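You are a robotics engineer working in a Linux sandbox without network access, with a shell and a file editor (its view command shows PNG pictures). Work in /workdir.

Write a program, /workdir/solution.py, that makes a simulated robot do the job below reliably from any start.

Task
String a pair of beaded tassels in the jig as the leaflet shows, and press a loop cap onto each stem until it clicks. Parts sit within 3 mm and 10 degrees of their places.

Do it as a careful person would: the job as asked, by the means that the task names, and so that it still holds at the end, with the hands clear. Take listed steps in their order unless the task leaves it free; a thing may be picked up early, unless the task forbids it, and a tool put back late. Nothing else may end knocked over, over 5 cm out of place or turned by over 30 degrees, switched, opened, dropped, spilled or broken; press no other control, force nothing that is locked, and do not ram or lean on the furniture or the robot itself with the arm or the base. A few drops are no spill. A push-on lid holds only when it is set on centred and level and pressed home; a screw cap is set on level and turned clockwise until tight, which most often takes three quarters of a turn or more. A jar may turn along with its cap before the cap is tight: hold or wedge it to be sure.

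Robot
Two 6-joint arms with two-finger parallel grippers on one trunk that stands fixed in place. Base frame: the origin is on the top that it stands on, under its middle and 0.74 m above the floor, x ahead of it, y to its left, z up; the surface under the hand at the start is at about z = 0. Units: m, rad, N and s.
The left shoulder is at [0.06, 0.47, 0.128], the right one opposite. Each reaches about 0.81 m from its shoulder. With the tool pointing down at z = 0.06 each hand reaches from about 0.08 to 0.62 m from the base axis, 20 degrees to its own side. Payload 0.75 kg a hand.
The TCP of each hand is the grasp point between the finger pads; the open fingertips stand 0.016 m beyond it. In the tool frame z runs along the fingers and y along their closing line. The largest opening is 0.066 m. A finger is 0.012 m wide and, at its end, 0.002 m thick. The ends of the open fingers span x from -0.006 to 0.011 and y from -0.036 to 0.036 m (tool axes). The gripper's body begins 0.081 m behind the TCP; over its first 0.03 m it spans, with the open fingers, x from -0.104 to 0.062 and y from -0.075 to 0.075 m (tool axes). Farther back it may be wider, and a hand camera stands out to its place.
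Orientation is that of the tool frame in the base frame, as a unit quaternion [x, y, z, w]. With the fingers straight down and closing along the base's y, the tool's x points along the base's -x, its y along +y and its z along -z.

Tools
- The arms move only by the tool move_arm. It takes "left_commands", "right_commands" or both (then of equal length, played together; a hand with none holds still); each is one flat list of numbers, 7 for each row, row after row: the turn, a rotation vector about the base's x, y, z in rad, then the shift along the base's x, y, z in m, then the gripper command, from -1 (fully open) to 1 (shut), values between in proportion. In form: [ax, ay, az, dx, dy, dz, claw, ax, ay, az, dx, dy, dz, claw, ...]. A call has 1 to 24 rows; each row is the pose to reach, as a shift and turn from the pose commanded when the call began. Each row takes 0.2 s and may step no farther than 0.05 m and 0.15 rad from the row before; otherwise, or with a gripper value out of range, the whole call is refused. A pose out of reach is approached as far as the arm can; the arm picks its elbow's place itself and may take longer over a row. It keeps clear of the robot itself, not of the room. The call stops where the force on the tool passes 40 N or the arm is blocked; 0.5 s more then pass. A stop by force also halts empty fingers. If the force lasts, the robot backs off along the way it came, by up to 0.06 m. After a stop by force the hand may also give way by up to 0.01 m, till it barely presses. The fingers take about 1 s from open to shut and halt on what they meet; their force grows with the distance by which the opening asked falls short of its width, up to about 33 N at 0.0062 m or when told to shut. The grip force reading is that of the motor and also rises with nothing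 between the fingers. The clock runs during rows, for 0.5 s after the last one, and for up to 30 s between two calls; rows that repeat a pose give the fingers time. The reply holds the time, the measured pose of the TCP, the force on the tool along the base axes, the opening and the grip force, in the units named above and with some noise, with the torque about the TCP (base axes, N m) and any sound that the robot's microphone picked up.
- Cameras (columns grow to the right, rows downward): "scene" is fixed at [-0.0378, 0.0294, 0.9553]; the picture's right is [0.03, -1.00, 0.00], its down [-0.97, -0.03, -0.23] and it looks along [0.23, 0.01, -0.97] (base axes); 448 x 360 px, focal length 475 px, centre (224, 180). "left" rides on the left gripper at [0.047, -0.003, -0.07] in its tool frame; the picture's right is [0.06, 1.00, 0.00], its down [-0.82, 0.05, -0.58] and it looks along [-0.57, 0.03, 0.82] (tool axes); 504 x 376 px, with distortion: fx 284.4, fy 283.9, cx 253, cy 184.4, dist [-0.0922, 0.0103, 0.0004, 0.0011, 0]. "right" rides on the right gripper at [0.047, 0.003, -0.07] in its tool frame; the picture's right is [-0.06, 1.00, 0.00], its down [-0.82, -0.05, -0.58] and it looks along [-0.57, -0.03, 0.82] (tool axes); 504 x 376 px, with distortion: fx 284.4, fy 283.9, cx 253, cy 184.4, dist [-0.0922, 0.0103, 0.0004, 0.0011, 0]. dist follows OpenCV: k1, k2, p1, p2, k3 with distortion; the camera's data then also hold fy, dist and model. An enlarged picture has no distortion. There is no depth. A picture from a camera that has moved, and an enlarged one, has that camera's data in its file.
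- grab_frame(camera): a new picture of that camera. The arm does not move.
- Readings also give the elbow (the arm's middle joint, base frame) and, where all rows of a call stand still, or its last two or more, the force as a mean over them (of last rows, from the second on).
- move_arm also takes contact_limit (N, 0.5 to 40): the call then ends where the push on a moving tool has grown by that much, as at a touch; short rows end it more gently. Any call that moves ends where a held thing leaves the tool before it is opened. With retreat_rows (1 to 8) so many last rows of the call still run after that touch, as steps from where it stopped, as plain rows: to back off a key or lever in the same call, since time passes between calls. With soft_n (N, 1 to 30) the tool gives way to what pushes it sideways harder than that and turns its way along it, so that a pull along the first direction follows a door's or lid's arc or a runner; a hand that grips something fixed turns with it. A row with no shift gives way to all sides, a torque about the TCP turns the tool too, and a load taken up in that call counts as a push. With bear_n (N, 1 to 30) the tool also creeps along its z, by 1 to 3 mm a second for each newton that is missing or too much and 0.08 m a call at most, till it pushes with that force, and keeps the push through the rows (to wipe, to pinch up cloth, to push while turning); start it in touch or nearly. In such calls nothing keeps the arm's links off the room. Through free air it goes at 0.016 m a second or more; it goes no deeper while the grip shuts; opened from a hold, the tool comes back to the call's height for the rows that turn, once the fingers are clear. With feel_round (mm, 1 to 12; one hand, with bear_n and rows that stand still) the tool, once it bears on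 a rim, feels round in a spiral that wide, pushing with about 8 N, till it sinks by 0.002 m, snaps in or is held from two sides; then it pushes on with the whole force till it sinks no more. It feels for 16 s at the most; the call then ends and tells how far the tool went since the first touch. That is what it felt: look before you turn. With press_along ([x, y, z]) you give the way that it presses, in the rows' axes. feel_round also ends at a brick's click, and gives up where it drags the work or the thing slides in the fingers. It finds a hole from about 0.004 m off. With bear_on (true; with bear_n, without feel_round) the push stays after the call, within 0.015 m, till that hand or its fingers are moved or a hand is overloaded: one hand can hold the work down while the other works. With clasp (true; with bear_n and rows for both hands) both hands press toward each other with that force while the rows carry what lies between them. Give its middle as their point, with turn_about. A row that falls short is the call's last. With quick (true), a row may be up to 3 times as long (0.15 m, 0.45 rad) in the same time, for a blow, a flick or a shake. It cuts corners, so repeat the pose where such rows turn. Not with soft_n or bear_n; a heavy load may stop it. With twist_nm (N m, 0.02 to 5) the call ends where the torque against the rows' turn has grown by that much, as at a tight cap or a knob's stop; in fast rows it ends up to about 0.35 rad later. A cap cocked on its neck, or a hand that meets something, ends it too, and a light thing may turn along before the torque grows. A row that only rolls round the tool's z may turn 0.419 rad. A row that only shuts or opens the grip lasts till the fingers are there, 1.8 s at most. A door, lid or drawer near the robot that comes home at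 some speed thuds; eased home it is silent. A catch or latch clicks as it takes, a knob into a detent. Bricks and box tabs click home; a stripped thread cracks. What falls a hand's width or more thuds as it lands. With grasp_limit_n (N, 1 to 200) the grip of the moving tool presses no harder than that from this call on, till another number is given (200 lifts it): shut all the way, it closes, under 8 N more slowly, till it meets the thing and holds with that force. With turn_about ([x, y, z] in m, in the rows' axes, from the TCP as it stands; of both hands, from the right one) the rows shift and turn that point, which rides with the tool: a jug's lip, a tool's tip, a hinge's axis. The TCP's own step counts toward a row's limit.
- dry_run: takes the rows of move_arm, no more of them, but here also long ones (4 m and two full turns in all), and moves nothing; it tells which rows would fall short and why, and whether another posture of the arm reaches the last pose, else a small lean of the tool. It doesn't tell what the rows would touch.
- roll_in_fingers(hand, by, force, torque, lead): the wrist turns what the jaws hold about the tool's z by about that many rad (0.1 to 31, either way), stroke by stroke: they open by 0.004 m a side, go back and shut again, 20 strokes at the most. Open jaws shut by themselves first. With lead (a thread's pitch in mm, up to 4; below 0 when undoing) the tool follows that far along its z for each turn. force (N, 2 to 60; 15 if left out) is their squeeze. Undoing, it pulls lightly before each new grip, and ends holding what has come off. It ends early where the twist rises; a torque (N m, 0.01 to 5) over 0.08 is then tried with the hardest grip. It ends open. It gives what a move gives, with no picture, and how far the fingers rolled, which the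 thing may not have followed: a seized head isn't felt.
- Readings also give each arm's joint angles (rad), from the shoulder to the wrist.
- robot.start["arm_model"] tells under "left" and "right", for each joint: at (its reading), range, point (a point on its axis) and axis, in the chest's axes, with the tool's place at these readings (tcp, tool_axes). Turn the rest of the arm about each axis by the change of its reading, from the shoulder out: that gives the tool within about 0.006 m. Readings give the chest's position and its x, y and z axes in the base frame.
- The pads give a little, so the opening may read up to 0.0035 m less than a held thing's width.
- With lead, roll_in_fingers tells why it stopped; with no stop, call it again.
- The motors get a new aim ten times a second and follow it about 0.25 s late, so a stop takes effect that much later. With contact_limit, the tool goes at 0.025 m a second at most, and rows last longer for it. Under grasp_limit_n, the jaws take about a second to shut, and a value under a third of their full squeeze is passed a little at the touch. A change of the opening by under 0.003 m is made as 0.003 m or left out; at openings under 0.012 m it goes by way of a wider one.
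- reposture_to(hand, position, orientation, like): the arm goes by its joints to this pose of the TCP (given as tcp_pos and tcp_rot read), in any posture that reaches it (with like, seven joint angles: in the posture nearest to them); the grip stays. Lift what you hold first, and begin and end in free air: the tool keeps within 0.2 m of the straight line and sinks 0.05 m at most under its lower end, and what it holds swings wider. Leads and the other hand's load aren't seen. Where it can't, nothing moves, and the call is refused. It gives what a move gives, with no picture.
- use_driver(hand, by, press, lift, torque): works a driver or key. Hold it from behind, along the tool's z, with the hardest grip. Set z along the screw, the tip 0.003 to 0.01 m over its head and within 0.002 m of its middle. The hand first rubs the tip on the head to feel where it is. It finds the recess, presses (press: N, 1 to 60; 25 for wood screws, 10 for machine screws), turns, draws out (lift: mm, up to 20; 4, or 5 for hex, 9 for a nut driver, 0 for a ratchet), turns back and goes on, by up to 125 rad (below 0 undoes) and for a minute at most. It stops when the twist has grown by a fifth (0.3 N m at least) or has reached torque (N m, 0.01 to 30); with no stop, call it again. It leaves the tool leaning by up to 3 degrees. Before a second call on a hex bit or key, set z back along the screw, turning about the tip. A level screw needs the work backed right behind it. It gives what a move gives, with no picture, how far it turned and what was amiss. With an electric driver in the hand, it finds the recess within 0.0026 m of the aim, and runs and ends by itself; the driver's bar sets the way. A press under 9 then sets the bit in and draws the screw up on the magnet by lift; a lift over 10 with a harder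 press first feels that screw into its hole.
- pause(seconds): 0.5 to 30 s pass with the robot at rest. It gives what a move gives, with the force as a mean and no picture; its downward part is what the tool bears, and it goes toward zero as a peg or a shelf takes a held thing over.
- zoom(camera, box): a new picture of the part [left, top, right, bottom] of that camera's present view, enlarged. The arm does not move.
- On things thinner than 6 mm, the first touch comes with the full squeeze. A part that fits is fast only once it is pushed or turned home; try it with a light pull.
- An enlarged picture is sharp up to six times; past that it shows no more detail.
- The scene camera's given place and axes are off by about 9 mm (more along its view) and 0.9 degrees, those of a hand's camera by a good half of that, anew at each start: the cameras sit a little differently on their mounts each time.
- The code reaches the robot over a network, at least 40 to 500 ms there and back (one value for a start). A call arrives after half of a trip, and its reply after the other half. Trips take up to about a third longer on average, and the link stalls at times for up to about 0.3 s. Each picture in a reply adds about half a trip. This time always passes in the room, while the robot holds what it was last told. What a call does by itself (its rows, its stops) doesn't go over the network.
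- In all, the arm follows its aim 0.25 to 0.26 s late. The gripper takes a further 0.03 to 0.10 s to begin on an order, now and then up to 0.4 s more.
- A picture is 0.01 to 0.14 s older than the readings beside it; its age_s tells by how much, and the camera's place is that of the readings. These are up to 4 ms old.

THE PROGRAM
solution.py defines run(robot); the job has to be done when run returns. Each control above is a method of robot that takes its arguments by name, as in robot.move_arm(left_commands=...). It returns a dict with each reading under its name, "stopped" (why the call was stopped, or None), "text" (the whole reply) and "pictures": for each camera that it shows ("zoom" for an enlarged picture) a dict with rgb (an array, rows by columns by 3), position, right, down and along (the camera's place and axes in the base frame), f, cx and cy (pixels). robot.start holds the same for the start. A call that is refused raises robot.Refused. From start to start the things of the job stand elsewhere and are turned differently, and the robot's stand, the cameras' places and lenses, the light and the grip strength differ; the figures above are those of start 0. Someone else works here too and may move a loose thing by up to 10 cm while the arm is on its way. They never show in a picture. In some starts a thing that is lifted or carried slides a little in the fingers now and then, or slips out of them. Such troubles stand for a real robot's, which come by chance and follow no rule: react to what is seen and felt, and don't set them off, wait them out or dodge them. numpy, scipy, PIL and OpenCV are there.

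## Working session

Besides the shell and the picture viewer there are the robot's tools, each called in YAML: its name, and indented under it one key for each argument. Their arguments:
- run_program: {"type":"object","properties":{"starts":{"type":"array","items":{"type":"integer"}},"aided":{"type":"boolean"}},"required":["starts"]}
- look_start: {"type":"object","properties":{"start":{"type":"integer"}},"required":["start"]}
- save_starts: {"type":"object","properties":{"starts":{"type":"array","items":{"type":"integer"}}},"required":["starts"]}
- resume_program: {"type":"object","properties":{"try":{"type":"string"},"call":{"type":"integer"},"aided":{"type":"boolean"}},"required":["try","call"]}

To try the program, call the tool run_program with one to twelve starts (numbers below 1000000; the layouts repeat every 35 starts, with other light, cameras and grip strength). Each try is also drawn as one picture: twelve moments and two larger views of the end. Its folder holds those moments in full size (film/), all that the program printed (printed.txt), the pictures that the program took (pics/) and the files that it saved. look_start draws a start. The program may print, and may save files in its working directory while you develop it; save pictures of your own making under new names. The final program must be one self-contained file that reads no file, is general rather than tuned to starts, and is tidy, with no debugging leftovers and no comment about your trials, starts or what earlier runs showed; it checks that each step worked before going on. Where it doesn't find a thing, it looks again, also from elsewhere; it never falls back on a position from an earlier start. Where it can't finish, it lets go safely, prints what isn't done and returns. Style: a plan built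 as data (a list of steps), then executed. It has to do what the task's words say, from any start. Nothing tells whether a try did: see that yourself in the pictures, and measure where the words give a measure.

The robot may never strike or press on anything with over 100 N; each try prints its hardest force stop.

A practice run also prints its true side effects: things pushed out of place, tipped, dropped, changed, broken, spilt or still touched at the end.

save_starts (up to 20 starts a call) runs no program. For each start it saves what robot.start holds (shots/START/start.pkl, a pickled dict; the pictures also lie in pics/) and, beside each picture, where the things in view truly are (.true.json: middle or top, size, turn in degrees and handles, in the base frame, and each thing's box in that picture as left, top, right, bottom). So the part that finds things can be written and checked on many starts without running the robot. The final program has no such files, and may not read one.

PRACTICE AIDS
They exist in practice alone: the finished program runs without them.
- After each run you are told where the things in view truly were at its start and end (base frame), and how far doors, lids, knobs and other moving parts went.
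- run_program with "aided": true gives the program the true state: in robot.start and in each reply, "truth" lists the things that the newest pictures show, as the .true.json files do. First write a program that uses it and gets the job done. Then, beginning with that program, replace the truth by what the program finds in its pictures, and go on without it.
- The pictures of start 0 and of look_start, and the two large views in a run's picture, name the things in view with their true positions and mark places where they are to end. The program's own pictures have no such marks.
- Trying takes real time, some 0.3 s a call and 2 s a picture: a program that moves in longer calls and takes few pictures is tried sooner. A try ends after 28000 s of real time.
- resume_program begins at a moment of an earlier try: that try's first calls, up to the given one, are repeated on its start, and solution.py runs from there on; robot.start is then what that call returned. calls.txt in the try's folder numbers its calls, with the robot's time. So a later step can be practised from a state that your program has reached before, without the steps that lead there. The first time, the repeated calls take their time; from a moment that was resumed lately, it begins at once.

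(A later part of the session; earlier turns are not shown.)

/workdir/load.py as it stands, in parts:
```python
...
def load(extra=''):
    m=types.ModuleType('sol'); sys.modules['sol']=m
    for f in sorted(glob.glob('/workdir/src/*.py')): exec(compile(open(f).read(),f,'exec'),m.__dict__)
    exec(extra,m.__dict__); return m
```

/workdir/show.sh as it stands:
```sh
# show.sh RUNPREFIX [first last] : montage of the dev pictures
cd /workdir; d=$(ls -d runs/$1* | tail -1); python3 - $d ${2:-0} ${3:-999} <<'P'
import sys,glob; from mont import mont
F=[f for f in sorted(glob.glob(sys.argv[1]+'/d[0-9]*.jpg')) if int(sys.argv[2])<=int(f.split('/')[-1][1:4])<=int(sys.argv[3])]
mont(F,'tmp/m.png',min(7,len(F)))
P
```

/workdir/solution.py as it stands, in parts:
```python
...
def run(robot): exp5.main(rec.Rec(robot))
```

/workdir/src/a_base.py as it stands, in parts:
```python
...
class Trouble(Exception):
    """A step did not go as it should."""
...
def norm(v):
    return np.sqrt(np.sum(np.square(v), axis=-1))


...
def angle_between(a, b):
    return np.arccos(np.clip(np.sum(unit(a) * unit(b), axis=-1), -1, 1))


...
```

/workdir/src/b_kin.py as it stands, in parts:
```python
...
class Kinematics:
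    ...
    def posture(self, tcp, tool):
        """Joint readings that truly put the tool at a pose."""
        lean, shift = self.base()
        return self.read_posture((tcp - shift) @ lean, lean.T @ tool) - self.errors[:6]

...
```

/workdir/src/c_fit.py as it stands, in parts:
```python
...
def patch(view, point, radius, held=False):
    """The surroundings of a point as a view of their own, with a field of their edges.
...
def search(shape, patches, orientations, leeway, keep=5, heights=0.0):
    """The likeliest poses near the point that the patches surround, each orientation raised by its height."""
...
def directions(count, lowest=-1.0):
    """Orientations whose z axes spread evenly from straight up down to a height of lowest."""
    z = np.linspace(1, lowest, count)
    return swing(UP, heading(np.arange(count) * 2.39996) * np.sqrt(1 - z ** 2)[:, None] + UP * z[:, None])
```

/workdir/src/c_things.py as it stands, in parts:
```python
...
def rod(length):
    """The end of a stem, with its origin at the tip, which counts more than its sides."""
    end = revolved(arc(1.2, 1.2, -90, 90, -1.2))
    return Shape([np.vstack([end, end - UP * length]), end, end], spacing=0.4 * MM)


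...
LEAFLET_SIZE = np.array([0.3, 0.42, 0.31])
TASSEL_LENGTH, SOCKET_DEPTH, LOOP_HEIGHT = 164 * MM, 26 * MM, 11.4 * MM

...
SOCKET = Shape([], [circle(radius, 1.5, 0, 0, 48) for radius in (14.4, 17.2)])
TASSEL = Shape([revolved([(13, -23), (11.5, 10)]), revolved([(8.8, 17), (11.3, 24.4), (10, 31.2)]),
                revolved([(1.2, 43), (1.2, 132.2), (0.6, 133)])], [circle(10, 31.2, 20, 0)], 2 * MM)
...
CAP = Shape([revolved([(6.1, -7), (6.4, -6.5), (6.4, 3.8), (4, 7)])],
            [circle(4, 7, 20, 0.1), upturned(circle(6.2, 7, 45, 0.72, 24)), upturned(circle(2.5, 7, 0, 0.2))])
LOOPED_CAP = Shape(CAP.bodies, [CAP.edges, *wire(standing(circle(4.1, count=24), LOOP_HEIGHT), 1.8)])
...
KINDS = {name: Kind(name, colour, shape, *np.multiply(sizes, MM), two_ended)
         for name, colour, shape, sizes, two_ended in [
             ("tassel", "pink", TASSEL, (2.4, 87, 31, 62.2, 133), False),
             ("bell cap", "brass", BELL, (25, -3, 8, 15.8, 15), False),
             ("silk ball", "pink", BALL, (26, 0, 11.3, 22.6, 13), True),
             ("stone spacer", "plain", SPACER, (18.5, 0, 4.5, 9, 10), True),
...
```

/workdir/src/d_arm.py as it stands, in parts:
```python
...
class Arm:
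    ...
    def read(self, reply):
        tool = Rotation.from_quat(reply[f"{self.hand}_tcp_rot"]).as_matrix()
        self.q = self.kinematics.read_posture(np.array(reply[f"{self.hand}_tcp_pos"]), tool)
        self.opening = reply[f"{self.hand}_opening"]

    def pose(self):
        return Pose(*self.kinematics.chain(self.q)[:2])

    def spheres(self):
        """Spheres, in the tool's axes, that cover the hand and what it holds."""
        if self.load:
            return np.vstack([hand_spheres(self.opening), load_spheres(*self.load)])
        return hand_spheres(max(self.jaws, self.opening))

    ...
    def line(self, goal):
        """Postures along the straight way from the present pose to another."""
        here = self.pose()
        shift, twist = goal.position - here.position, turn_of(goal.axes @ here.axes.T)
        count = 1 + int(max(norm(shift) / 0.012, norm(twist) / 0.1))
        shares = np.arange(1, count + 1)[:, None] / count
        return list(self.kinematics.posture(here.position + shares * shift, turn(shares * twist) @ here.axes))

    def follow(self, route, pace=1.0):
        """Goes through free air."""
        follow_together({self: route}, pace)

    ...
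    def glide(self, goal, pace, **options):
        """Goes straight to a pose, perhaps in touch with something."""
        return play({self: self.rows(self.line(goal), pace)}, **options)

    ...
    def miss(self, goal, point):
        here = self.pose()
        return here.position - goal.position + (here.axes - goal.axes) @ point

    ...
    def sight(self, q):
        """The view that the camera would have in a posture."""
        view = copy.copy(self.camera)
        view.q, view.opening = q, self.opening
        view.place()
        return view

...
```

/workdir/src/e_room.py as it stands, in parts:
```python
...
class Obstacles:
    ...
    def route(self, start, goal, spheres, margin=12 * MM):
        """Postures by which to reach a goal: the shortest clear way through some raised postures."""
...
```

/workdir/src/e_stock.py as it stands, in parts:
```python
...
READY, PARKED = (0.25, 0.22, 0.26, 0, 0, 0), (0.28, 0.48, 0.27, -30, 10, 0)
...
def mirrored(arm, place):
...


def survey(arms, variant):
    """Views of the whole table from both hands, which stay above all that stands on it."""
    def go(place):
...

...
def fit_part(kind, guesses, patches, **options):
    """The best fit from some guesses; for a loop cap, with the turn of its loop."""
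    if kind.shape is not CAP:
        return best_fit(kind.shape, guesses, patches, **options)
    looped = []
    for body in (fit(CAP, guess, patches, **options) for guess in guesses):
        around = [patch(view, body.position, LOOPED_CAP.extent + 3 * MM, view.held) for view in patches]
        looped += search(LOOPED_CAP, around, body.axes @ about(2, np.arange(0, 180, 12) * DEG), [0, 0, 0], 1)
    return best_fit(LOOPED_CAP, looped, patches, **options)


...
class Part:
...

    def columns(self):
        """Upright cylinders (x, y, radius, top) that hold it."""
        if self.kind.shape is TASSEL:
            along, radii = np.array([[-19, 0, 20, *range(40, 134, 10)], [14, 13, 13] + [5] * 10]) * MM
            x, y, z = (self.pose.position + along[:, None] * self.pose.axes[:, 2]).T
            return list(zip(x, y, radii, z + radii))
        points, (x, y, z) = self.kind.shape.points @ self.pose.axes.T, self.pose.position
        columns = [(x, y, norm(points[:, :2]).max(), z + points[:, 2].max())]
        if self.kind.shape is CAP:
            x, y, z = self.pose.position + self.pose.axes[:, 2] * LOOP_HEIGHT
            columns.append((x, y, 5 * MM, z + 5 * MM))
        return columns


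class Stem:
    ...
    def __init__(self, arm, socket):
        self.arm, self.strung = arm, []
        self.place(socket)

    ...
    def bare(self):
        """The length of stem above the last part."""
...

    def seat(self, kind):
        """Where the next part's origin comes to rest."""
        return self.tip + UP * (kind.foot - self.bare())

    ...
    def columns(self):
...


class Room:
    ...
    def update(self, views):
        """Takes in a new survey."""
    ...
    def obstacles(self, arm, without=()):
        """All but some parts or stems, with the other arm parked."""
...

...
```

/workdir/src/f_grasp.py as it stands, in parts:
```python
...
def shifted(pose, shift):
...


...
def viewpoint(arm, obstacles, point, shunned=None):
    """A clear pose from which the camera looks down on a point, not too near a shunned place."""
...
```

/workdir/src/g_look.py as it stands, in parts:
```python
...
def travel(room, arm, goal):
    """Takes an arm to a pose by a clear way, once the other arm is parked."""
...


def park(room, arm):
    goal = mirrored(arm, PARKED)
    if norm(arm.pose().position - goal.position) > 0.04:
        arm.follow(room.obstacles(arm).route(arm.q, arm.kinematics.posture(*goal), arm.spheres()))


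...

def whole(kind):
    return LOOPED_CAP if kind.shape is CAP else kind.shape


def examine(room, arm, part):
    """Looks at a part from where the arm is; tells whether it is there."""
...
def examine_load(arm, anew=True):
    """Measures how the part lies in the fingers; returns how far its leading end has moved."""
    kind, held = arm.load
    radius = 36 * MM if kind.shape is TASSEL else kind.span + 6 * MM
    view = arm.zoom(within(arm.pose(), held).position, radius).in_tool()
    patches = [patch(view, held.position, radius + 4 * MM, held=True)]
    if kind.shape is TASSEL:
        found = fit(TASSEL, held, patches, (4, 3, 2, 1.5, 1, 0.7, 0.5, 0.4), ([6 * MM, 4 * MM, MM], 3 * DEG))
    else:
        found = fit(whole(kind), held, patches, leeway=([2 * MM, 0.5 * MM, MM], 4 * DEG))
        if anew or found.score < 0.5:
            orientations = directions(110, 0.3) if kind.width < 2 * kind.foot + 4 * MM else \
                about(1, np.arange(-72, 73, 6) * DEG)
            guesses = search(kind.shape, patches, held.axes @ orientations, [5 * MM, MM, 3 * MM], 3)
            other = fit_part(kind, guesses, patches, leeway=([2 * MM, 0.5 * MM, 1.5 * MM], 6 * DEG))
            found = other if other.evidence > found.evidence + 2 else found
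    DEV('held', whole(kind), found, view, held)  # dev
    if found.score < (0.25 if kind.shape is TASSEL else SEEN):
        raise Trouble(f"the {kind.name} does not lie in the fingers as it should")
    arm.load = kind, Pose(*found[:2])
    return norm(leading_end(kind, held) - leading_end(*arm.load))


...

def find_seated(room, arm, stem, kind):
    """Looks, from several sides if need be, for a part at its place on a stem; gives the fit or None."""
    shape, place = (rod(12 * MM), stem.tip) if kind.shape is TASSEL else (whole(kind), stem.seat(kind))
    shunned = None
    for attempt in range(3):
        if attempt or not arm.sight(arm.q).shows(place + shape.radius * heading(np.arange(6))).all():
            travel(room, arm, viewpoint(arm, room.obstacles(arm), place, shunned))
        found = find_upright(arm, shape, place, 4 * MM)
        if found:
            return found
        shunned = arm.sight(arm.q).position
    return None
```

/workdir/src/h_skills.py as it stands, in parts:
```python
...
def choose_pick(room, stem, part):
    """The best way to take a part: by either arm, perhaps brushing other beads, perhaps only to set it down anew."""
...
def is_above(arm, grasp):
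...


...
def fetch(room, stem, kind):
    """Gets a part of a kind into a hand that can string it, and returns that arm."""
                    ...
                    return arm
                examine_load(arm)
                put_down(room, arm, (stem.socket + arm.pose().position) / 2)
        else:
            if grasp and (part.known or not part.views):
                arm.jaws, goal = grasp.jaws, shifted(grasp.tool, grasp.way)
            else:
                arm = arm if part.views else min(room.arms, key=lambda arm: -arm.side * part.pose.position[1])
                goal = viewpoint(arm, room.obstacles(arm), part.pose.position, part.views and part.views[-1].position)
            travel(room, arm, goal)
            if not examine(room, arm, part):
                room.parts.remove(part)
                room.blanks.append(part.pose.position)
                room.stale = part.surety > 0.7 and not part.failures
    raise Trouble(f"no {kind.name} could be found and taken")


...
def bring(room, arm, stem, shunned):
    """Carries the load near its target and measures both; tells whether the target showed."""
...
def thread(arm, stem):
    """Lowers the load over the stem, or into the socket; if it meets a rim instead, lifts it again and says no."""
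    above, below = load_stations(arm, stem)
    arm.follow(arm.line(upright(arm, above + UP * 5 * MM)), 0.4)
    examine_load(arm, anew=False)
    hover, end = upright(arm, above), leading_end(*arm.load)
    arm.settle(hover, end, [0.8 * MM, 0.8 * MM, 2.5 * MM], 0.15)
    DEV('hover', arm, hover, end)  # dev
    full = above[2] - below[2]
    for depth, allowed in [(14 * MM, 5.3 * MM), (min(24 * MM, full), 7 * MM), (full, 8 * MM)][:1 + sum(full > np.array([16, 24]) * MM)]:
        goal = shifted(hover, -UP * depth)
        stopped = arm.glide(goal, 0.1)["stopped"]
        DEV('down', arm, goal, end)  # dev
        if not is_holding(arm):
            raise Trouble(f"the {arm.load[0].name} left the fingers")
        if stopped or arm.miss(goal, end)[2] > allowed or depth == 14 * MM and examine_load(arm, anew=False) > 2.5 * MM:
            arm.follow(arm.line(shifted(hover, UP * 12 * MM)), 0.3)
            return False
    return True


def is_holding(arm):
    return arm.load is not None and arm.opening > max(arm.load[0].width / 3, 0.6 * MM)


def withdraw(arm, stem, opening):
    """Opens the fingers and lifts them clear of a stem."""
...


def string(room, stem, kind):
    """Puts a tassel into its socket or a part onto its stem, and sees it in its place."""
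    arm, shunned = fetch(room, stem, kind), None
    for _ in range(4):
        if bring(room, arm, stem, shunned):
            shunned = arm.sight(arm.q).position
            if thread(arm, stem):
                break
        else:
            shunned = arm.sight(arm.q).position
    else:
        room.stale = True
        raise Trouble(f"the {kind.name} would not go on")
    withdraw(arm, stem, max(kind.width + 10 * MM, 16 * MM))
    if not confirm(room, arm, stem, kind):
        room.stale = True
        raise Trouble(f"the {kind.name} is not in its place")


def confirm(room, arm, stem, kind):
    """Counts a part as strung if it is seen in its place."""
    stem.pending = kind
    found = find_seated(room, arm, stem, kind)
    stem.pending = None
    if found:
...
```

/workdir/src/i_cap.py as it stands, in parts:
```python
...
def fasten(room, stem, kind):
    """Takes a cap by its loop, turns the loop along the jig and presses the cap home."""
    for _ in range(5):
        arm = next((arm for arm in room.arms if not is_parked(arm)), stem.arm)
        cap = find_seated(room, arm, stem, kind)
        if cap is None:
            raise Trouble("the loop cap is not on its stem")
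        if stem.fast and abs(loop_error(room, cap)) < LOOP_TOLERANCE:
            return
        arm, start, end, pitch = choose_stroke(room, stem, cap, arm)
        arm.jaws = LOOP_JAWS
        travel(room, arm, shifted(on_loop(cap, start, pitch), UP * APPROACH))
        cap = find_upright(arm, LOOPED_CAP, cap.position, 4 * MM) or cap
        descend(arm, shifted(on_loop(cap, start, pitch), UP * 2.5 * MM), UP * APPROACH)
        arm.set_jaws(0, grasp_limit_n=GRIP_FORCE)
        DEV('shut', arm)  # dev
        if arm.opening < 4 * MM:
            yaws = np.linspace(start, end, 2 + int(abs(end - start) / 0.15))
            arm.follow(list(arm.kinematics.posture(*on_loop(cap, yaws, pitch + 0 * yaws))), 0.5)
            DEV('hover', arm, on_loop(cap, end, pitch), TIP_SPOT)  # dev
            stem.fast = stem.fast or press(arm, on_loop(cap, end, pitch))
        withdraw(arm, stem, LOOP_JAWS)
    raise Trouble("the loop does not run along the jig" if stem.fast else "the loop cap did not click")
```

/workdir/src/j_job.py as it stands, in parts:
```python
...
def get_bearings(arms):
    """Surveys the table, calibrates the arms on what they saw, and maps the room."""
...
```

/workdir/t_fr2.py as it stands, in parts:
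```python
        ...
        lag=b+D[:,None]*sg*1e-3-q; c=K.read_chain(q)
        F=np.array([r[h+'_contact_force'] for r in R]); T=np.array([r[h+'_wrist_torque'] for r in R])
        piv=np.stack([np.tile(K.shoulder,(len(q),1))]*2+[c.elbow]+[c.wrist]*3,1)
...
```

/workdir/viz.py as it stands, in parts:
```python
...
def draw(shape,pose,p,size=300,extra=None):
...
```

```bash
cd /workdir && cat > ed.py <<'E'
def sub(p,a,b):
    p='/workdir/src/'+p; s=open(p).read(); assert s.count(a)==1,(p,s.count(a),a); open(p,'w').write(s.replace(a,b))
def between(p,a,b,new):
    p='/workdir/src/'+p; s=open(p).read(); i=s.index(a); j=s.index(b,i+1) if b else len(s); open(p,'w').write(s[:i]+new+s[j:])
E
python3 - <<'E'
from ed import *
sub('e_stock.py','self.arm, self.strung = arm, []','self.arm, self.strung, self.fast = arm, [], False')
between('e_stock.py','    def seat(self','    def columns(self):\n        x, y, z = self.tip','''    def top(self):
        """Where the last part's origin rests."""
        kind = self.strung[-1]
        return self.tip + UP * (kind.foot - (CAP_DEPTH if kind.shape is CAP else self.bare() + kind.rise))

    def stations(self, kind, gap=6 * MM):
        """Where the next part's origin is just before it goes on, and where it is let go."""
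        if kind.shape is TASSEL:
            return [self.socket + UP * (kind.foot + 6 * MM), self.socket + UP * (kind.foot - SOCKET_DEPTH + MM)]
        depth = CAP_DEPTH if kind.shape is CAP else min(self.bare() - gap, 45 * MM)
        return [self.tip + UP * (kind.foot + 5 * MM), self.tip + UP * (kind.foot - depth)]

''')
sub('c_things.py','TASSEL_LENGTH, SOCKET_DEPTH, LOOP_HEIGHT = 164 * MM, 26 * MM, 11.4 * MM','TASSEL_LENGTH, SOCKET_DEPTH, CAP_DEPTH, LOOP_HEIGHT = 164 * MM, 26 * MM, 7.4 * MM, 11.4 * MM')
between('g_look.py','def park(','def whole(','''def is_parked(arm):
    return norm(arm.pose().position - mirrored(arm, PARKED).position) < 0.04


def park(room, arm):
    if not is_parked(arm):
        arm.follow(room.obstacles(arm).route(arm.q, arm.kinematics.posture(*mirrored(arm, PARKED)), arm.spheres()))


def take_stock(room):
    for arm in room.arms:
        park(room, arm)
        arm.jaws = WIDEST
    room.update(survey(room.arms, room.surveys))


''')
between('g_look.py','            orientations = directions(110','            other = fit_part','''            guesses = search(kind.shape, patches, held.axes @ directions(120, 0.3), [5 * MM, MM, 3 * MM], 3)
''')
sub('g_look.py','([6 * MM, 4 * MM, MM], 3 * DEG))','([6 * MM, 4 * MM, 2 * MM], 3 * DEG))')
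between('g_look.py','def find_seated(','    shunned = None','''def find_topmost(room, arm, stem):
    """Looks, from several sides if need be, for a stem's last part in its place; gives the fit or None."""
    kind = stem.strung[-1]
    shape, place = (rod(12 * MM), stem.tip) if kind.shape is TASSEL else (whole(kind), stem.top())
''')
sub('h_skills.py','''                goal = viewpoint(arm, room.obstacles(arm), part.pose.position, part.views and part.views[-1].position)''',
'''                shunned = part.views[-1].position if part.views else None
                goal = viewpoint(arm, room.obstacles(arm), part.pose.position, shunned)''')
between('h_skills.py','    full = above[2]','def is_holding','''    for depth, allowed in ((14 * MM, 5.3 * MM), (24 * MM, 8 * MM), (np.inf, np.inf)):
        first, goal = depth == 14 * MM, shifted(hover, -UP * min(depth, max(above[2] - below[2], 14 * MM)))
        stopped = arm.glide(goal, 0.1)["stopped"]
        DEV('down', arm, goal, end)  # dev
        if not is_holding(arm):
            raise Trouble(f"the {arm.load[0].name} left the fingers")
        if stopped or arm.miss(goal, end)[2] > allowed or first and examine_load(arm, anew=False) > 2.5 * MM:
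            arm.follow(arm.line(shifted(hover, UP * 12 * MM)), 0.3)
            return False
        if depth >= above[2] - below[2]:
            return True


''')
between('h_skills.py','def string(',None,'''def string(room, stem, kind):
    """Puts a tassel into its socket or a part onto its stem, and sees it in its place."""
    arm, shunned = fetch(room, stem, kind), None
    for _ in range(4):
        found = bring(room, arm, stem, shunned)
        shunned = arm.sight(arm.q).position
        if found and thread(arm, stem):
            withdraw(arm, stem, max(kind.width + 10 * MM, 16 * MM))
            if confirm(room, arm, stem, kind):
                return
            break
    room.stale = True
    raise Trouble(f"the {kind.name} has not got to its place")


def confirm(room, arm, stem, kind):
    """Counts a part as strung unless it is not to be seen in its place."""
    stem.strung.append(kind)
    found = find_topmost(room, arm, stem)
    DEV('done', arm, stem)  # dev
    if found is None:
        stem.strung.pop()
    return found is not None
''')
sub('i_cap.py','''        arm = next((arm for arm in room.arms if not is_parked(arm)), stem.arm)
        cap = find_seated(room, arm, stem, kind)
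        if cap is None:
            raise Trouble("the loop cap is not on its stem")
''','''        if stem.strung[-1] is not kind:
            string(room, stem, kind)
        arm = next((arm for arm in room.arms if not is_parked(arm)), stem.arm)
        cap = find_topmost(room, arm, stem)
        if cap is None:
            if not stem.fast:
                stem.strung.pop()
                room.stale = True
            raise Trouble("the loop cap does not show on its stem")
''')
E
cat > devlog.py <<'E'
"""development only: prints and pictures"""
import sys,numpy as np,cv2,time,pickle
import sol; from sol import *
from viz import draw
np.set_printoptions(precision=1,suppress=True,linewidth=200)
ST={'n':0,'robot':None,'off':np.zeros(3),'t0':time.time()}
def out(*a):
    r=ST['robot']
    if 'f' not in ST: ST['f']=open('dev.txt','w')
    print(f'[{r.n} {r.clock:.0f}s {time.time()-ST["t0"]:.0f}r]',*a,file=ST['f'],flush=True)
def save(tag,im):
    ST['n']+=1; cv2.putText(im,f"{ST['n']} {tag}",(3,14),0,.45,(0,255,255),1,cv2.LINE_AA); cv2.imwrite(f"d{ST['n']:03d}_{tag.split()[0]}.jpg",im)
def near_truth(p,r=.03):
    T=ST['robot'].last.get('truth',[]); return [(t['name'].split()[-2][:5],*[int(round(v)) for v in (np.array(t['centre'])+ST['off']-p)*1e3],t['tilt']) for t in T if norm((np.array(t['centre'])+ST['off']-p)[:2])<r and 'jig' not in t['name']]
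def name_of(sh): return next((k.name for k in KINDS.values() if k.shape is sh),'loop cap' if sh is LOOPED_CAP else 'socket' if sh is SOCKET else 'rod')
def DEV(tag,*a):
    r=ST['robot']
    if tag in('examine','held','target'):
        sh,f,view,g=a[:4]; nm=name_of(sh)
        c=f.position+(f.axes[:,2]*.04 if sh is TASSEL and tag=='examine' else 0); rad=(.1 if tag=='examine' else .04) if sh is TASSEL else sh.extent+5*MM
        save(f'{tag} {nm} {f.score:.2f}',draw(sh,f,patch(view,c,rad),220))
        tilt=f'pitch {np.arctan2(f.axes[0,2],-f.axes[2,2])/DEG:.0f} roll {np.arcsin(f.axes[1,2])/DEG:.0f}' if tag=='held' else f'tilt {angle_between(f.axes[:,2],UP)/DEG:.0f}'
        out(tag,nm,f'#{ST["n"]} {f.score:.2f} at',f.position*1e3,'moved',(f.position-g.position)*1e3,f'turned {angle_between(f.axes[:,2],g.axes[:,2])/DEG:.0f}' if tag=='held' else '',tilt,*([near_truth(f.position,.012),{k.name[:5]:round(x.evidence) for k,x in a[4].fits.items()},len(a[4].views)] if tag=='examine' else []),f'loop {np.arctan2(f.axes[1,0],f.axes[0,0])/DEG%180:.0f}' if sh is LOOPED_CAP and tag=='target' else '')
        with open('views.pkl','ab') as fh:
            v=copy.copy(view); v.rgb=cv2.imencode('.png',view.rgb)[1]; pickle.dump((ST['n'],tag,nm,tuple(f),v,tuple(g),r.last.get('truth',[]),ST['off']),fh)
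    elif tag=='stock':
        room=a[0]; j=[t for t in r.start.get('truth',[]) if 'jig' in t['name']]
        if j: ST['off']=(room.jig.position-j[0]['centre'])*[1,1,0]
        out(tag,'jig',room.jig.position*1e3,f'yaw {np.arctan2(room.jig.axes[1,0],room.jig.axes[0,0])/DEG%180:.0f} off',ST['off']*1e3,' '.join(f'{p.kind.name[:5]}({p.pose.position[0]*1e3:.0f},{p.pose.position[1]*1e3:.0f}){p.surety:.1f}' for p in room.parts))
    elif tag=='pick':
        p,b=a; out(tag,p.kind.name,p.pose.position*1e3,f'known {p.known}',b.arm.hand,f'direct {b.direct} cost {b.cost:.1f}')
    elif tag=='grasp':
        arm,g=a; out(tag,'miss',arm.miss(g.tool,PAD_SPOTS[1])*1e3,f'cost {g.cost:.1f} jaws {g.jaws*1e3:.0f} tilt {angle_between(g.tool.axes[:,2],-UP)/DEG:.0f} pitch {np.arctan2(g.held.axes[0,2],-g.held.axes[2,2])/DEG:.0f} spot',g.held.position*1e3)
    elif tag=='shut':
        arm,=a; out(tag,f'opening {arm.opening*1e3:.1f} force',r.last[arm.hand+'_finger_force'],r.last['stopped'] or '')
    elif tag in('hover','down'):
        arm,g,e=a; out(tag,'miss',arm.miss(g,e)*1e3,'F',r.last[arm.hand+'_contact_force'],f'op {arm.opening*1e3:.1f}',r.last['stopped'] or '',r.last.get('heard',''))
    elif tag=='done':
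        arm,stem=a; out(tag,near_truth(stem.socket*[1,1,0])[-3:])
    else: out(tag,*a)
sol.DEV=DEV
E
cat > full.py <<'E'
from load import load
S=load(); import devlog
def main(robot):
    devlog.ST['robot']=robot; S.run(robot)
E
cat > near.py <<'E'
from load import load
S=load(); from sol import *
import devlog; from devlog import out
def main(robot):
    devlog.ST['robot']=robot
    room=get_bearings([Arm(robot,h) for h in HANDS])
    for stem in room.stems:
      stem.strung=[KINDS['tassel']]
      for part in [p for p in room.parts if p.pose.position[1]*stem.arm.side>0 and p.surety>.42 and p.kind.name!='spare bead']:
        out('-----',part.kind.name,f'{part.surety:.2f}')
        for _ in range(5):
            arm,grasp,direct,_=choose_pick(room,stem,part)
            if part.known and (grasp is None or is_above(arm,grasp)): break
            try:
                if grasp and (part.known or not part.views): arm.jaws,goal=grasp.jaws,shifted(grasp.tool,grasp.way)
                else: goal=viewpoint(arm,room.obstacles(arm),part.pose.position,part.views[-1].position if part.views else None)
                travel(room,arm,goal)
            except Trouble as t: out('TROUBLE',t); break
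            if not examine(room,arm,part): room.parts.remove(part); break
      stem.strung=[]
E
sh mk.sh full; python3 -c "import full"
```

```text
(no output)
```

run_program:
  starts: [1]
  aided: true

```text
start 1: the program ran to its end; ended at 2519 s after 1353 calls; force stops 0; side effects: none; picture: runs/015_start1/film.png
truly, at the start (base frame, m): tassel jig middle [0.235, 0.021, 0.021], turned 56.0 degrees; pink tassel middle [0.309, 0.311, 0.09], turned 90.0 degrees; brass bell cap middle [0.253, 0.311, 0.016], turned 90.0 degrees; pink silk ball middle [0.325, 0.267, 0.02], turned 60.0 degrees; green drum bead middle [0.272, 0.147, 0.011], turned 76.0 degrees; stone spacer middle [0.343, 0.173, 0.008], turned -79.0 degrees; pink tassel middle [0.309, -0.231, 0.09], turned 90.0 degrees; brass bell cap middle [0.229, -0.266, 0.013], turned -156.0 degrees; pink silk ball middle [0.197, -0.175, 0.02], turned 90.0 degrees; stone spacer middle [0.197, -0.119, 0.013], turned 90.0 degrees; green drum bead middle [0.353, -0.102, 0.01], turned 89.0 degrees; stone spacer middle [0.179, -0.245, 0.013], turned 117.0 degrees; pearl bead middle [0.146, -0.129, 0.008], turned 13.0 degrees; brass loop cap middle [0.214, 0.178, 0.015], turned 69.0 degrees; brass loop cap middle [0.253, -0.175, 0.02], turned 90.0 degrees; blue silk ball middle [0.253, 0.199, 0.02], turned 90.0 degrees
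truly, at the end (base frame, m): tassel jig middle [0.235, 0.021, 0.021], turned 56.0 degrees; pink tassel middle [0.264, 0.062, 0.096], turned 75.0 degrees; brass bell cap middle [0.327, 0.032, 0.008], turned -10.0 degrees; pink silk ball middle [0.264, 0.062, 0.087], turned 51.0 degrees; stone spacer middle [0.264, 0.062, 0.126], turned 102.0 degrees; green drum bead middle [0.263, 0.062, 0.142], turned 75.0 degrees; stone spacer middle [0.264, 0.062, 0.157], turned -113.0 degrees; pearl bead middle [0.263, 0.062, 0.169], turned 33.0 degrees; pink tassel middle [0.206, -0.02, 0.096], turned 152.0 degrees; brass bell cap middle [0.206, -0.02, 0.084], turned -31.0 degrees; pink silk ball middle [0.263, 0.063, 0.11], turned 133.0 degrees; stone spacer middle [0.196, -0.119, 0.013], turned 90.0 degrees; green drum bead middle [0.353, -0.102, 0.01], turned 89.0 degrees; stone spacer middle [0.178, -0.245, 0.013], turned 117.0 degrees; pearl bead middle [0.146, -0.129, 0.008], turned 13.0 degrees; brass loop cap middle [0.197, 0.142, 0.012], turned -95.0 degrees
Trouble on the left stem: the silk ball has not got to its place.
Trouble on the right stem: no silk ball could be found and taken.
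Trouble on the right stem: no silk ball could be found and taken.
Trouble on the right stem: no silk ball could be found and taken.
Trouble on the right stem: no silk ball could be found and taken.
Trouble on the right stem: no silk ball could be found and taken.
Trouble on the left stem: the loop cap has not got to its place.
Trouble on the left stem: the loop cap does not lie in the fingers as it should.
Trouble on the left stem: the loop cap has not got to its place.
Trouble on the left stem: the loop cap has not got to its place.
Trouble on the left stem: the loop cap has not got to its place.
Not done on the right stem: set the silk ball in place.
Not done on the right stem: set the stone spacer in place.
Not done on the right stem: set the drum bead in place.
Not done on the right stem: set the stone spacer in place.
Not done on the right stem: set the pearl in place.
Not done on the right stem: set the loop cap on.
Not done on the right stem: turn the loop and press the cap home.
Not done on the left stem: set the loop cap on.
Not done on the left stem: turn the loop and press the cap home.
```

```bash
cd /workdir; wc -l runs/015_start1/dev.txt; head -130 runs/015_start1/dev.txt | cut -c1-210; sh show.sh 015 1 49
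```

```text
400 runs/015_start1/dev.txt
[40 46s 69r] cal [np.int64(1809), np.int64(1482)]
[40 46s 106r] stock jig [239.2  20.4  40. ] yaw 56 off [ 4.2 -0.6  0. ] silk (329,268)1.0 silk (202,-177)1.0 tasse(313,311)1.0 tasse(314,-233)1.0 bell (234,-268)1.0 bell (257,311)1.0 spare(258,199)1.0 stone(184
[40 46s 106r] STEP set the tassel in place 0
[40 46s 107r] pick tassel [312.8 311.2  35.8] known False left direct True cost 0.2
[42 79s 143r] examine tassel #1 0.56 at [314.2 312.   30.1] moved [ 1.4  0.8 -5.7]  tilt 1 [('pink', -1, -2, 60, 0)] {'tasse': 43, 'silk ': 18} 1 
[42 79s 144r] pick tassel [314.2 312.   30.1] known True left direct True cost 0.3
[45 86s 152r] grasp miss [0.4 0.6 0.1] cost 0.3 jaws 14 tilt 6 pitch 5 spot [-3.6  0.  94.7]
[46 88s 155r] shut opening 1.5 force 16.7 
[49 92s 164r] held tassel #2 0.43 at [-1.4  0.3 91.4] moved [ 1.5  0.2 -3.9] turned 1 pitch 6 roll -0 
[50 92s 165r] target socket #3 0.70 at [266.9  62.2  39.8] moved [-0.4  0.4 -0.2]  tilt 1 
[52 95s 169r] held tassel #4 0.43 at [ 1.   0.8 90. ] moved [ 2.4  0.5 -1.4] turned 4 pitch 2 roll -1 
[55 99s 174r] hover miss [-0.1 -0.2 -0.3] F [1.5, -2.1, -3.3] op 1.5  
[56 101s 176r] down miss [-0.3 -3.1  5.6] F [2.8, -7.3, 12.6] op 1.3  
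[59 104s 182r] held tassel #5 0.33 at [-3.1  0.3 90.4] moved [-4.2 -0.5  0.4] turned 6 pitch 8 roll -1 
[60 104s 183r] target socket #6 0.67 at [266.7  62.3  39.8] moved [-0.2  0.1 -0.2]  tilt 1 
[62 107s 187r] held tassel #7 0.39 at [-1.7  1.1 90. ] moved [ 1.4  0.8 -0.4] turned 3 pitch 5 roll -2 
[67 113s 195r] hover miss [-1.4  0.9  0.1] F [1.1, -1.5, -2.4] op 1.5  
[68 115s 198r] down miss [ 0.5 -4.5  5.7] F [2.3, -6.2, 14.8] op 1.3  
[71 118s 204r] held tassel #8 0.34 at [-4.2 -1.1 89.4] moved [-2.5 -2.2 -0.5] turned 4 pitch 8 roll -0 
[72 118s 205r] target socket #9 0.72 at [267.   62.1  39.8] moved [ 0.3 -0.2 -0.2]  tilt 1 
[74 120s 209r] held tassel #10 0.36 at [-3.8 -0.8 88.9] moved [ 0.5  0.4 -0.6] turned 1 pitch 8 roll 0 
[75 122s 211r] hover miss [-0.5 -0.2  1.2] F [-1.5, 5.2, -1.1] op 1.5  
[76 124s 213r] down miss [ 0.4 -0.2 -1. ] F [-0.5, -1.2, 4.0] op 1.5  
[77 124s 215r] held tassel #11 0.38 at [-2.8  0.  88.4] moved [ 1.   0.8 -0.5] turned 1 pitch 7 roll -0 
[78 126s 218r] down miss [ 0.3  0.6 -0.2] F [0.8, -1.0, 3.9] op 1.5  
[79 127s 220r] down miss [ 0.1  0.6 -1. ] F [-1.1, 0.4, 2.1] op 1.5  
[82 130s 225r] target rod #12 0.60 at [267.5  62.1 178. ] moved [0.5 0.  0. ]  tilt 0 
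[82 130s 225r] done [('pink', 1, -1, 96, 0)]
[82 130s 225r] STEP set the tassel in place 1
[82 130s 226r] pick tassel [ 313.5 -232.7   36.8] known False right direct True cost 0.2
[85 138s 239r] examine tassel #13 0.56 at [ 313.1 -232.3   32.9] moved [-0.4  0.4 -3.9]  tilt 0 [('pink', 0, 1, 57, 0)] {'tasse': 41, 'silk ': 25} 1 
[85 138s 239r] pick tassel [ 313.1 -232.3   32.9] known True right direct True cost 0.3
[89 146s 247r] grasp miss [-0.4  0.  -0.1] cost 0.3 jaws 14 tilt 5 pitch 5 spot [-3.6  0.  94.7]
[90 148s 249r] shut opening 1.3 force 16.8 
[93 153s 256r] held tassel #14 0.39 at [-2.9 -0.1 93.7] moved [-0.2 -0.4 -2.8] turned 0 pitch 5 roll -0 
[94 153s 257r] target socket #15 0.76 at [211.4 -22.4  39.9] moved [ 0.2 -1.4 -0.1]  tilt 1 
[96 155s 260r] held tassel #16 0.41 at [-1.7  0.2 92.5] moved [ 1.1  0.2 -1.2] turned 2 pitch 3 roll -1 
[100 160s 268r] hover miss [ 0.1 -0.5 -0.5] F [0.0, 2.5, 3.6] op 1.3  
[101 162s 270r] down miss [0.6 0.2 0.6] F [1.0, 2.8, 4.8] op 1.3  
[102 162s 271r] held tassel #17 0.46 at [-1.4  0.3 92.5] moved [ 0.4  0.1 -0. ] turned 0 pitch 3 roll -1 
[103 164s 274r] down miss [ 0.9 -0.3  1. ] F [0.7, 3.5, 4.7] op 1.3  
[104 165s 277r] down miss [0.5 0.2 0.6] F [0.7, 2.5, 5.3] op 1.3  
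[107 168s 282r] target rod #18 0.71 at [212.  -22.5 178. ] moved [ 0.6 -0.1 -0. ]  tilt 0 
[107 168s 282r] done [('pink', -1, 2, 96, 0)]
[107 168s 282r] STEP set the bell cap in place 1
[107 168s 282r] pick bell cap [ 234.  -267.9   11.2] known False right direct True cost 2.9
[109 173s 291r] examine bell cap #19 0.57 at [ 233.5 -268.1   12.5] moved [-0.5 -0.2  1.3]  tilt 29 [('bell', 0, 1, 0, 29)] {'bell ': 30, 'loop ': -5} 1 
[109 173s 291r] pick bell cap [ 233.5 -268.1   12.6] known False right direct True cost 2.3
[111 179s 304r] examine bell cap #20 0.51 at [ 233.9 -268.7   13.3] moved [ 0.4 -0.6  0.8]  tilt 26 [('bell', -1, 2, 0, 29)] {'bell ': 44, 'loop ': -8} 2 
[111 179s 304r] pick bell cap [ 233.9 -268.7   13.3] known True right direct True cost 4.9
[113 189s 313r] examine bell cap #21 0.58 at [ 233.3 -268.3   13.1] moved [-0.5  0.5 -0.3]  tilt 29 [('bell', 0, 2, 0, 29)] {'bell ': 25} 3 
[113 189s 314r] pick bell cap [ 233.3 -268.3   13.1] known True right direct True cost 2.3
[118 198s 323r] grasp miss [1.3 0.9 1.1] cost 2.3 jaws 36 tilt 9 pitch 20 spot [5.  0.  7.7]
[119 199s 328r] shut opening 24.0 force 16.5 
[122 205s 339r] held bell cap #22 0.56 at [ 6.2 -0.2  8.4] moved [-0.3  0.1 -0.3] turned 0 pitch 20 roll 0 
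[123 205s 341r] target rod #23 0.68 at [212.  -22.3 178. ] moved [0.6 0.  0. ]  tilt 0 
[125 208s 344r] held bell cap #24 0.55 at [ 6.1 -0.2  8.6] moved [-0.1  0.   0.2] turned 0 pitch 20 roll 0 
[126 210s 347r] hover miss [-0.6 -0.1 -0.1] F [2.3, 15.2, 3.3] op 23.8  
[127 212s 349r] down miss [ 0.2 -1.2  0. ] F [0.4, 2.7, 4.4] op 23.8  
[128 212s 350r] held bell cap #25 0.54 at [ 6.1 -0.2  8.7] moved [-0.   0.   0.1] turned 0 pitch 19 roll 0 
[129 214s 353r] down miss [ 0.3 -1.1  0.9] F [0.3, 1.1, 4.3] op 23.8  
[130 216s 356r] down miss [-0.2 -2.1  1.5] F [-1.0, 1.4, 4.6] op 23.8  
[133 219s 359r] target bell cap #26 0.55 at [211.  -21.8  84.2] moved [-1.1  0.6 -0. ]  tilt 0 
[133 219s 359r] done [('pink', -1, 2, 96, 0), ('bell', -1, 2, 84, 0)]
[133 219s 359r] STEP set the bell cap in place 0
[133 219s 360r] pick bell cap [256.6 311.1  14.3] known False left direct False cost inf
[136 228s 373r] examine bell cap #27 0.55 at [256.6 311.1  17.8] moved [ 0.  -0.   3.4]  tilt 5 [('bell', 1, -1, -2, 0)] {'bell ': 26, 'loop ': 2} 1 
[136 228s 373r] pick bell cap [256.6 311.1  17.8] known True left direct True cost 4.2
[139 239s 383r] examine bell cap #28 0.57 at [258.2 311.4  17.3] moved [ 1.6  0.3 -0.5]  tilt 4 [('bell', -1, -1, -1, 0)] {'bell ': 28} 2 
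[139 239s 384r] pick bell cap [258.2 311.4  17.3] known True left direct True cost 1.9
[141 244s 389r] grasp miss [0.  0.2 0.3] cost 1.9 jaws 36 tilt 1 pitch 5 spot [4.3 0.  9.5]
[142 245s 390r] shut opening 24.0 force 13.0 
[145 249s 397r] held bell cap #29 0.45 at [3.2 0.2 8.6] moved [-2.  -1.   0.3] turned 1 pitch 6 roll -1 
[146 249s 399r] target rod #30 0.66 at [269.1  62.8 178. ] moved [ 2.1  0.7 -0. ]  tilt 0 
[148 252s 403r] held bell cap #31 0.50 at [3.6 0.2 8.1] moved [ 0.3 -0.  -0.5] turned 1 pitch 6 roll 0 
[151 256s 409r] hover miss [0.4 0.5 0.3] F [4.4, -12.7, 3.2] op 24.0  
[152 258s 411r] down miss [ 0.5 -0.5  5.2] F [3.9, -9.1, 9.8] op 24.0  
[153 258s 413r] held bell cap #32 0.55 at [9.2 0.2 8.6] moved [ 5.6 -0.1  0.5] turned 42 pitch 48 roll -1 
[154 261s 418r] down miss [-0.9  0.6  0.1] F [-0.5, 2.1, 1.6] op 24.0  
[155 263s 422r] down miss [-1.6  1.3 -0.2] F [1.1, -1.5, 4.2] op 24.0  
[158 266s 426r] target bell cap #33 0.38 at [270.7  60.5  84.1] moved [ 1.6 -2.3 -0.1]  tilt 2 
[158 266s 426r] done [('pink', 1, -1, 96, 0)]
[158 266s 426r] STEP set the silk ball in place 0
[158 266s 427r] pick silk ball [329.4 267.6  16.2] known False left direct True cost 1.1
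[160 271s 433r] examine silk ball #34 0.74 at [328.3 270.1  18.9] moved [-1.1  2.5  2.7]  tilt 0 [('silk', 0, -2, 1, 0)] {'tasse': -5, 'silk ': 52} 1 
[160 271s 434r] pick silk ball [328.3 270.1  18.9] known True left direct True cost 0.7
[163 279s 440r] grasp miss [-0.6 -0.1  0.1] cost 0.7 jaws 37 tilt 0 pitch 0 spot [ 4.   0.  10.5]
[164 280s 443r] shut opening 24.6 force 16.5 
[167 285s 451r] held silk ball #35 0.69 at [2.7 0.2 8.4] moved [-1.1 -0.9 -0.4] turned 0 pitch 0 roll 0 
[168 285s 453r] target rod #36 0.69 at [268.2  63.6 178. ] moved [-0.9  0.8  0. ]  tilt 1 
[170 287s 457r] held silk ball #37 0.70 at [2.6 0.2 8.3] moved [-0.   0.  -0.1] turned 0 pitch 0 roll 0 
[171 289s 459r] hover miss [0.  0.4 0.6] F [1.5, -2.0, 4.3] op 24.6  
[172 291s 462r] down miss [-0.7  1.  -0.3] F [1.6, -3.2, 4.8] op 24.6  
[173 291s 463r] held silk ball #38 0.59 at [2.7 0.2 8.3] moved [ 0.   0.  -0.1] turned 0 pitch 0 roll 0 
[174 293s 466r] down miss [-1.4  1.7 -2.1] F [2.0, -4.2, 4.4] op 24.6  
[175 295s 470r] down miss [-1.2  1.4  0.3] F [-0.5, -1.7, 4.2] op 24.6  
[178 298s 474r] target silk ball #39 0.22 at [268.5  66.8 103.2] moved [ 0.3  3.2 -0.1]  tilt 1 
[180 302s 478r] target silk ball #40 0.09 at [264.3  60.3 103.3] moved [-3.9 -3.2  0. ]  tilt 0 
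[182 306s 482r] target silk ball #41 0.22 at [272.1  67.6 103.3] moved [ 3.9  4.  -0. ]  tilt 1 
[182 306s 482r] done [('pink', 1, 0, 96, 0), ('silk', 1, 0, 88, 0)]
[182 306s 482r] TROUBLE the silk ball has not got to its place
[225 360s 586r] stock jig [239.5  20.6  39.8] yaw 56 off [ 4.5 -0.4  0. ] silk (202,-176)1.0 bell (331,30)1.0 spare(257,201)1.0 stone(202,-120)1.0 stone(184,-246)1.0 drum (358,-103)0.9 silk (338,559)0.9 pearl(1
[225 360s 586r] pick silk ball [ 202.2 -176.2   16.7] known False left direct True cost 3.2
[228 397s 620r] examine silk ball #42 0.75 at [ 201.7 -175.3   18.7] moved [-0.5  0.8  2.1]  tilt 0 [('silk', 0, 0, 1, 0)] {'tasse': 1, 'silk ': 52} 1 
[228 397s 620r] pick silk ball [ 201.7 -175.3   18.7] known True left direct True cost 2.4
[230 400s 624r] examine silk ball #43 0.68 at [ 201.7 -175.4   19.1] moved [-0.  -0.1  0.4]  tilt 0 [('silk', 0, 0, 1, 0)] {'silk ': 50} 2 
[230 400s 624r] pick silk ball [ 201.7 -175.4   19.1] known True left direct True cost 2.7
[234 407s 631r] grasp miss [-1.2 -0.8 -0.1] cost 2.7 jaws 37 tilt 30 pitch 30 spot [ 4.   0.  10.5]
[235 409s 633r] shut opening 24.9 force 12.5 
[238 413s 641r] held silk ball #44 0.64 at [ 3.5 -0.2  9.2] moved [ 0.5  1.3 -1.4] turned 1 pitch 29 roll 0 
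[239 413s 643r] target rod #45 0.62 at [268.7  62.5 178. ] moved [ 0.5 -1.1  0. ]  tilt 1 
[241 416s 647r] held silk ball #46 0.62 at [3.3 0.1 9.6] moved [-0.2  0.3  0.4] turned 1 pitch 29 roll -0 
[242 417s 649r] hover miss [ 0.   0.2 -0.5] F [-0.2, 1.2, 2.6] op 24.9  
[243 419s 651r] down miss [-0.8 -0.3  1.7] F [0.5, -0.9, 4.6] op 24.9  
[244 419s 652r] held silk ball #47 0.61 at [3.3 0.2 9.6] moved [-0.   0.1  0.1] turned 0 pitch 29 roll -0 
[245 421s 655r] down miss [-0.9  0.5  1.1] F [0.2, -1.2, 3.8] op 24.9  
[246 424s 661r] down miss [-0.6  1.1  1. ] F [-0.6, -1.0, 4.5] op 24.9  
[249 426s 666r] target silk ball #48 0.44 at [267.6  63.2 103.8] moved [-1.1  0.7  0.5]  tilt 2 
[249 426s 666r] done [('pink', 2, 1, 96, 0), ('silk', 2, 1, 88, 0), ('silk', 1, 1, 111, 0)]
[249 426s 666r] STEP set the silk ball in place 1
[249 426s 666r] pick silk ball [338.  558.5  15.4] known False right direct False cost inf
[251 431s 674r] examine silk ball #49 0.23 at [344.7 561.2  13.7] moved [ 6.7  2.7 -1.7]  tilt 96 [] {'tasse': -5, 'silk ': -4} 1 
[292 483s 763r] stock jig [239.5  20.3  39.8] yaw 56 off [ 4.5 -0.7  0. ] bell (330,31)1.0 spare(257,201)1.0 stone(184,-246)1.0 stone(202,-121)1.0 spare(261,-120)0.9 pearl(73,268)0.9 drum (358,-102)0.9 drum (27
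[292 483s 764r] pick silk ball [356.9 538.4  13.2] known False right direct False cost inf
[294 515s 785r] examine silk ball #50 0.20 at [349.3 531.4  13.3] moved [-7.6 -6.9  0.1]  tilt 77 [] {'tasse': -2, 'silk ': -2} 1 
[294 515s 785r] pick silk ball [418.6 543.7  18.2] known False left direct True cost 10.0
[296 520s 798r] examine silk ball #51 0.15 at [424.9 536.5  12. ] moved [ 6.3 -7.2 -6.2]  tilt 41 [] {'tasse': -11, 'silk ': -5} 1 
[296 520s 799r] pick silk ball [319.6 551.2  14.4] known False right direct False cost inf
[298 524s 811r] examine tassel #52 0.18 at [323.4 557.7  15.1] moved [3.9 6.5 0.7]  tilt 90 [] {'tasse': -6, 'silk ': -7} 1 
[298 524s 812r] pick silk ball [405.4 561.6   8.6] known False left direct True cost 11.4
```

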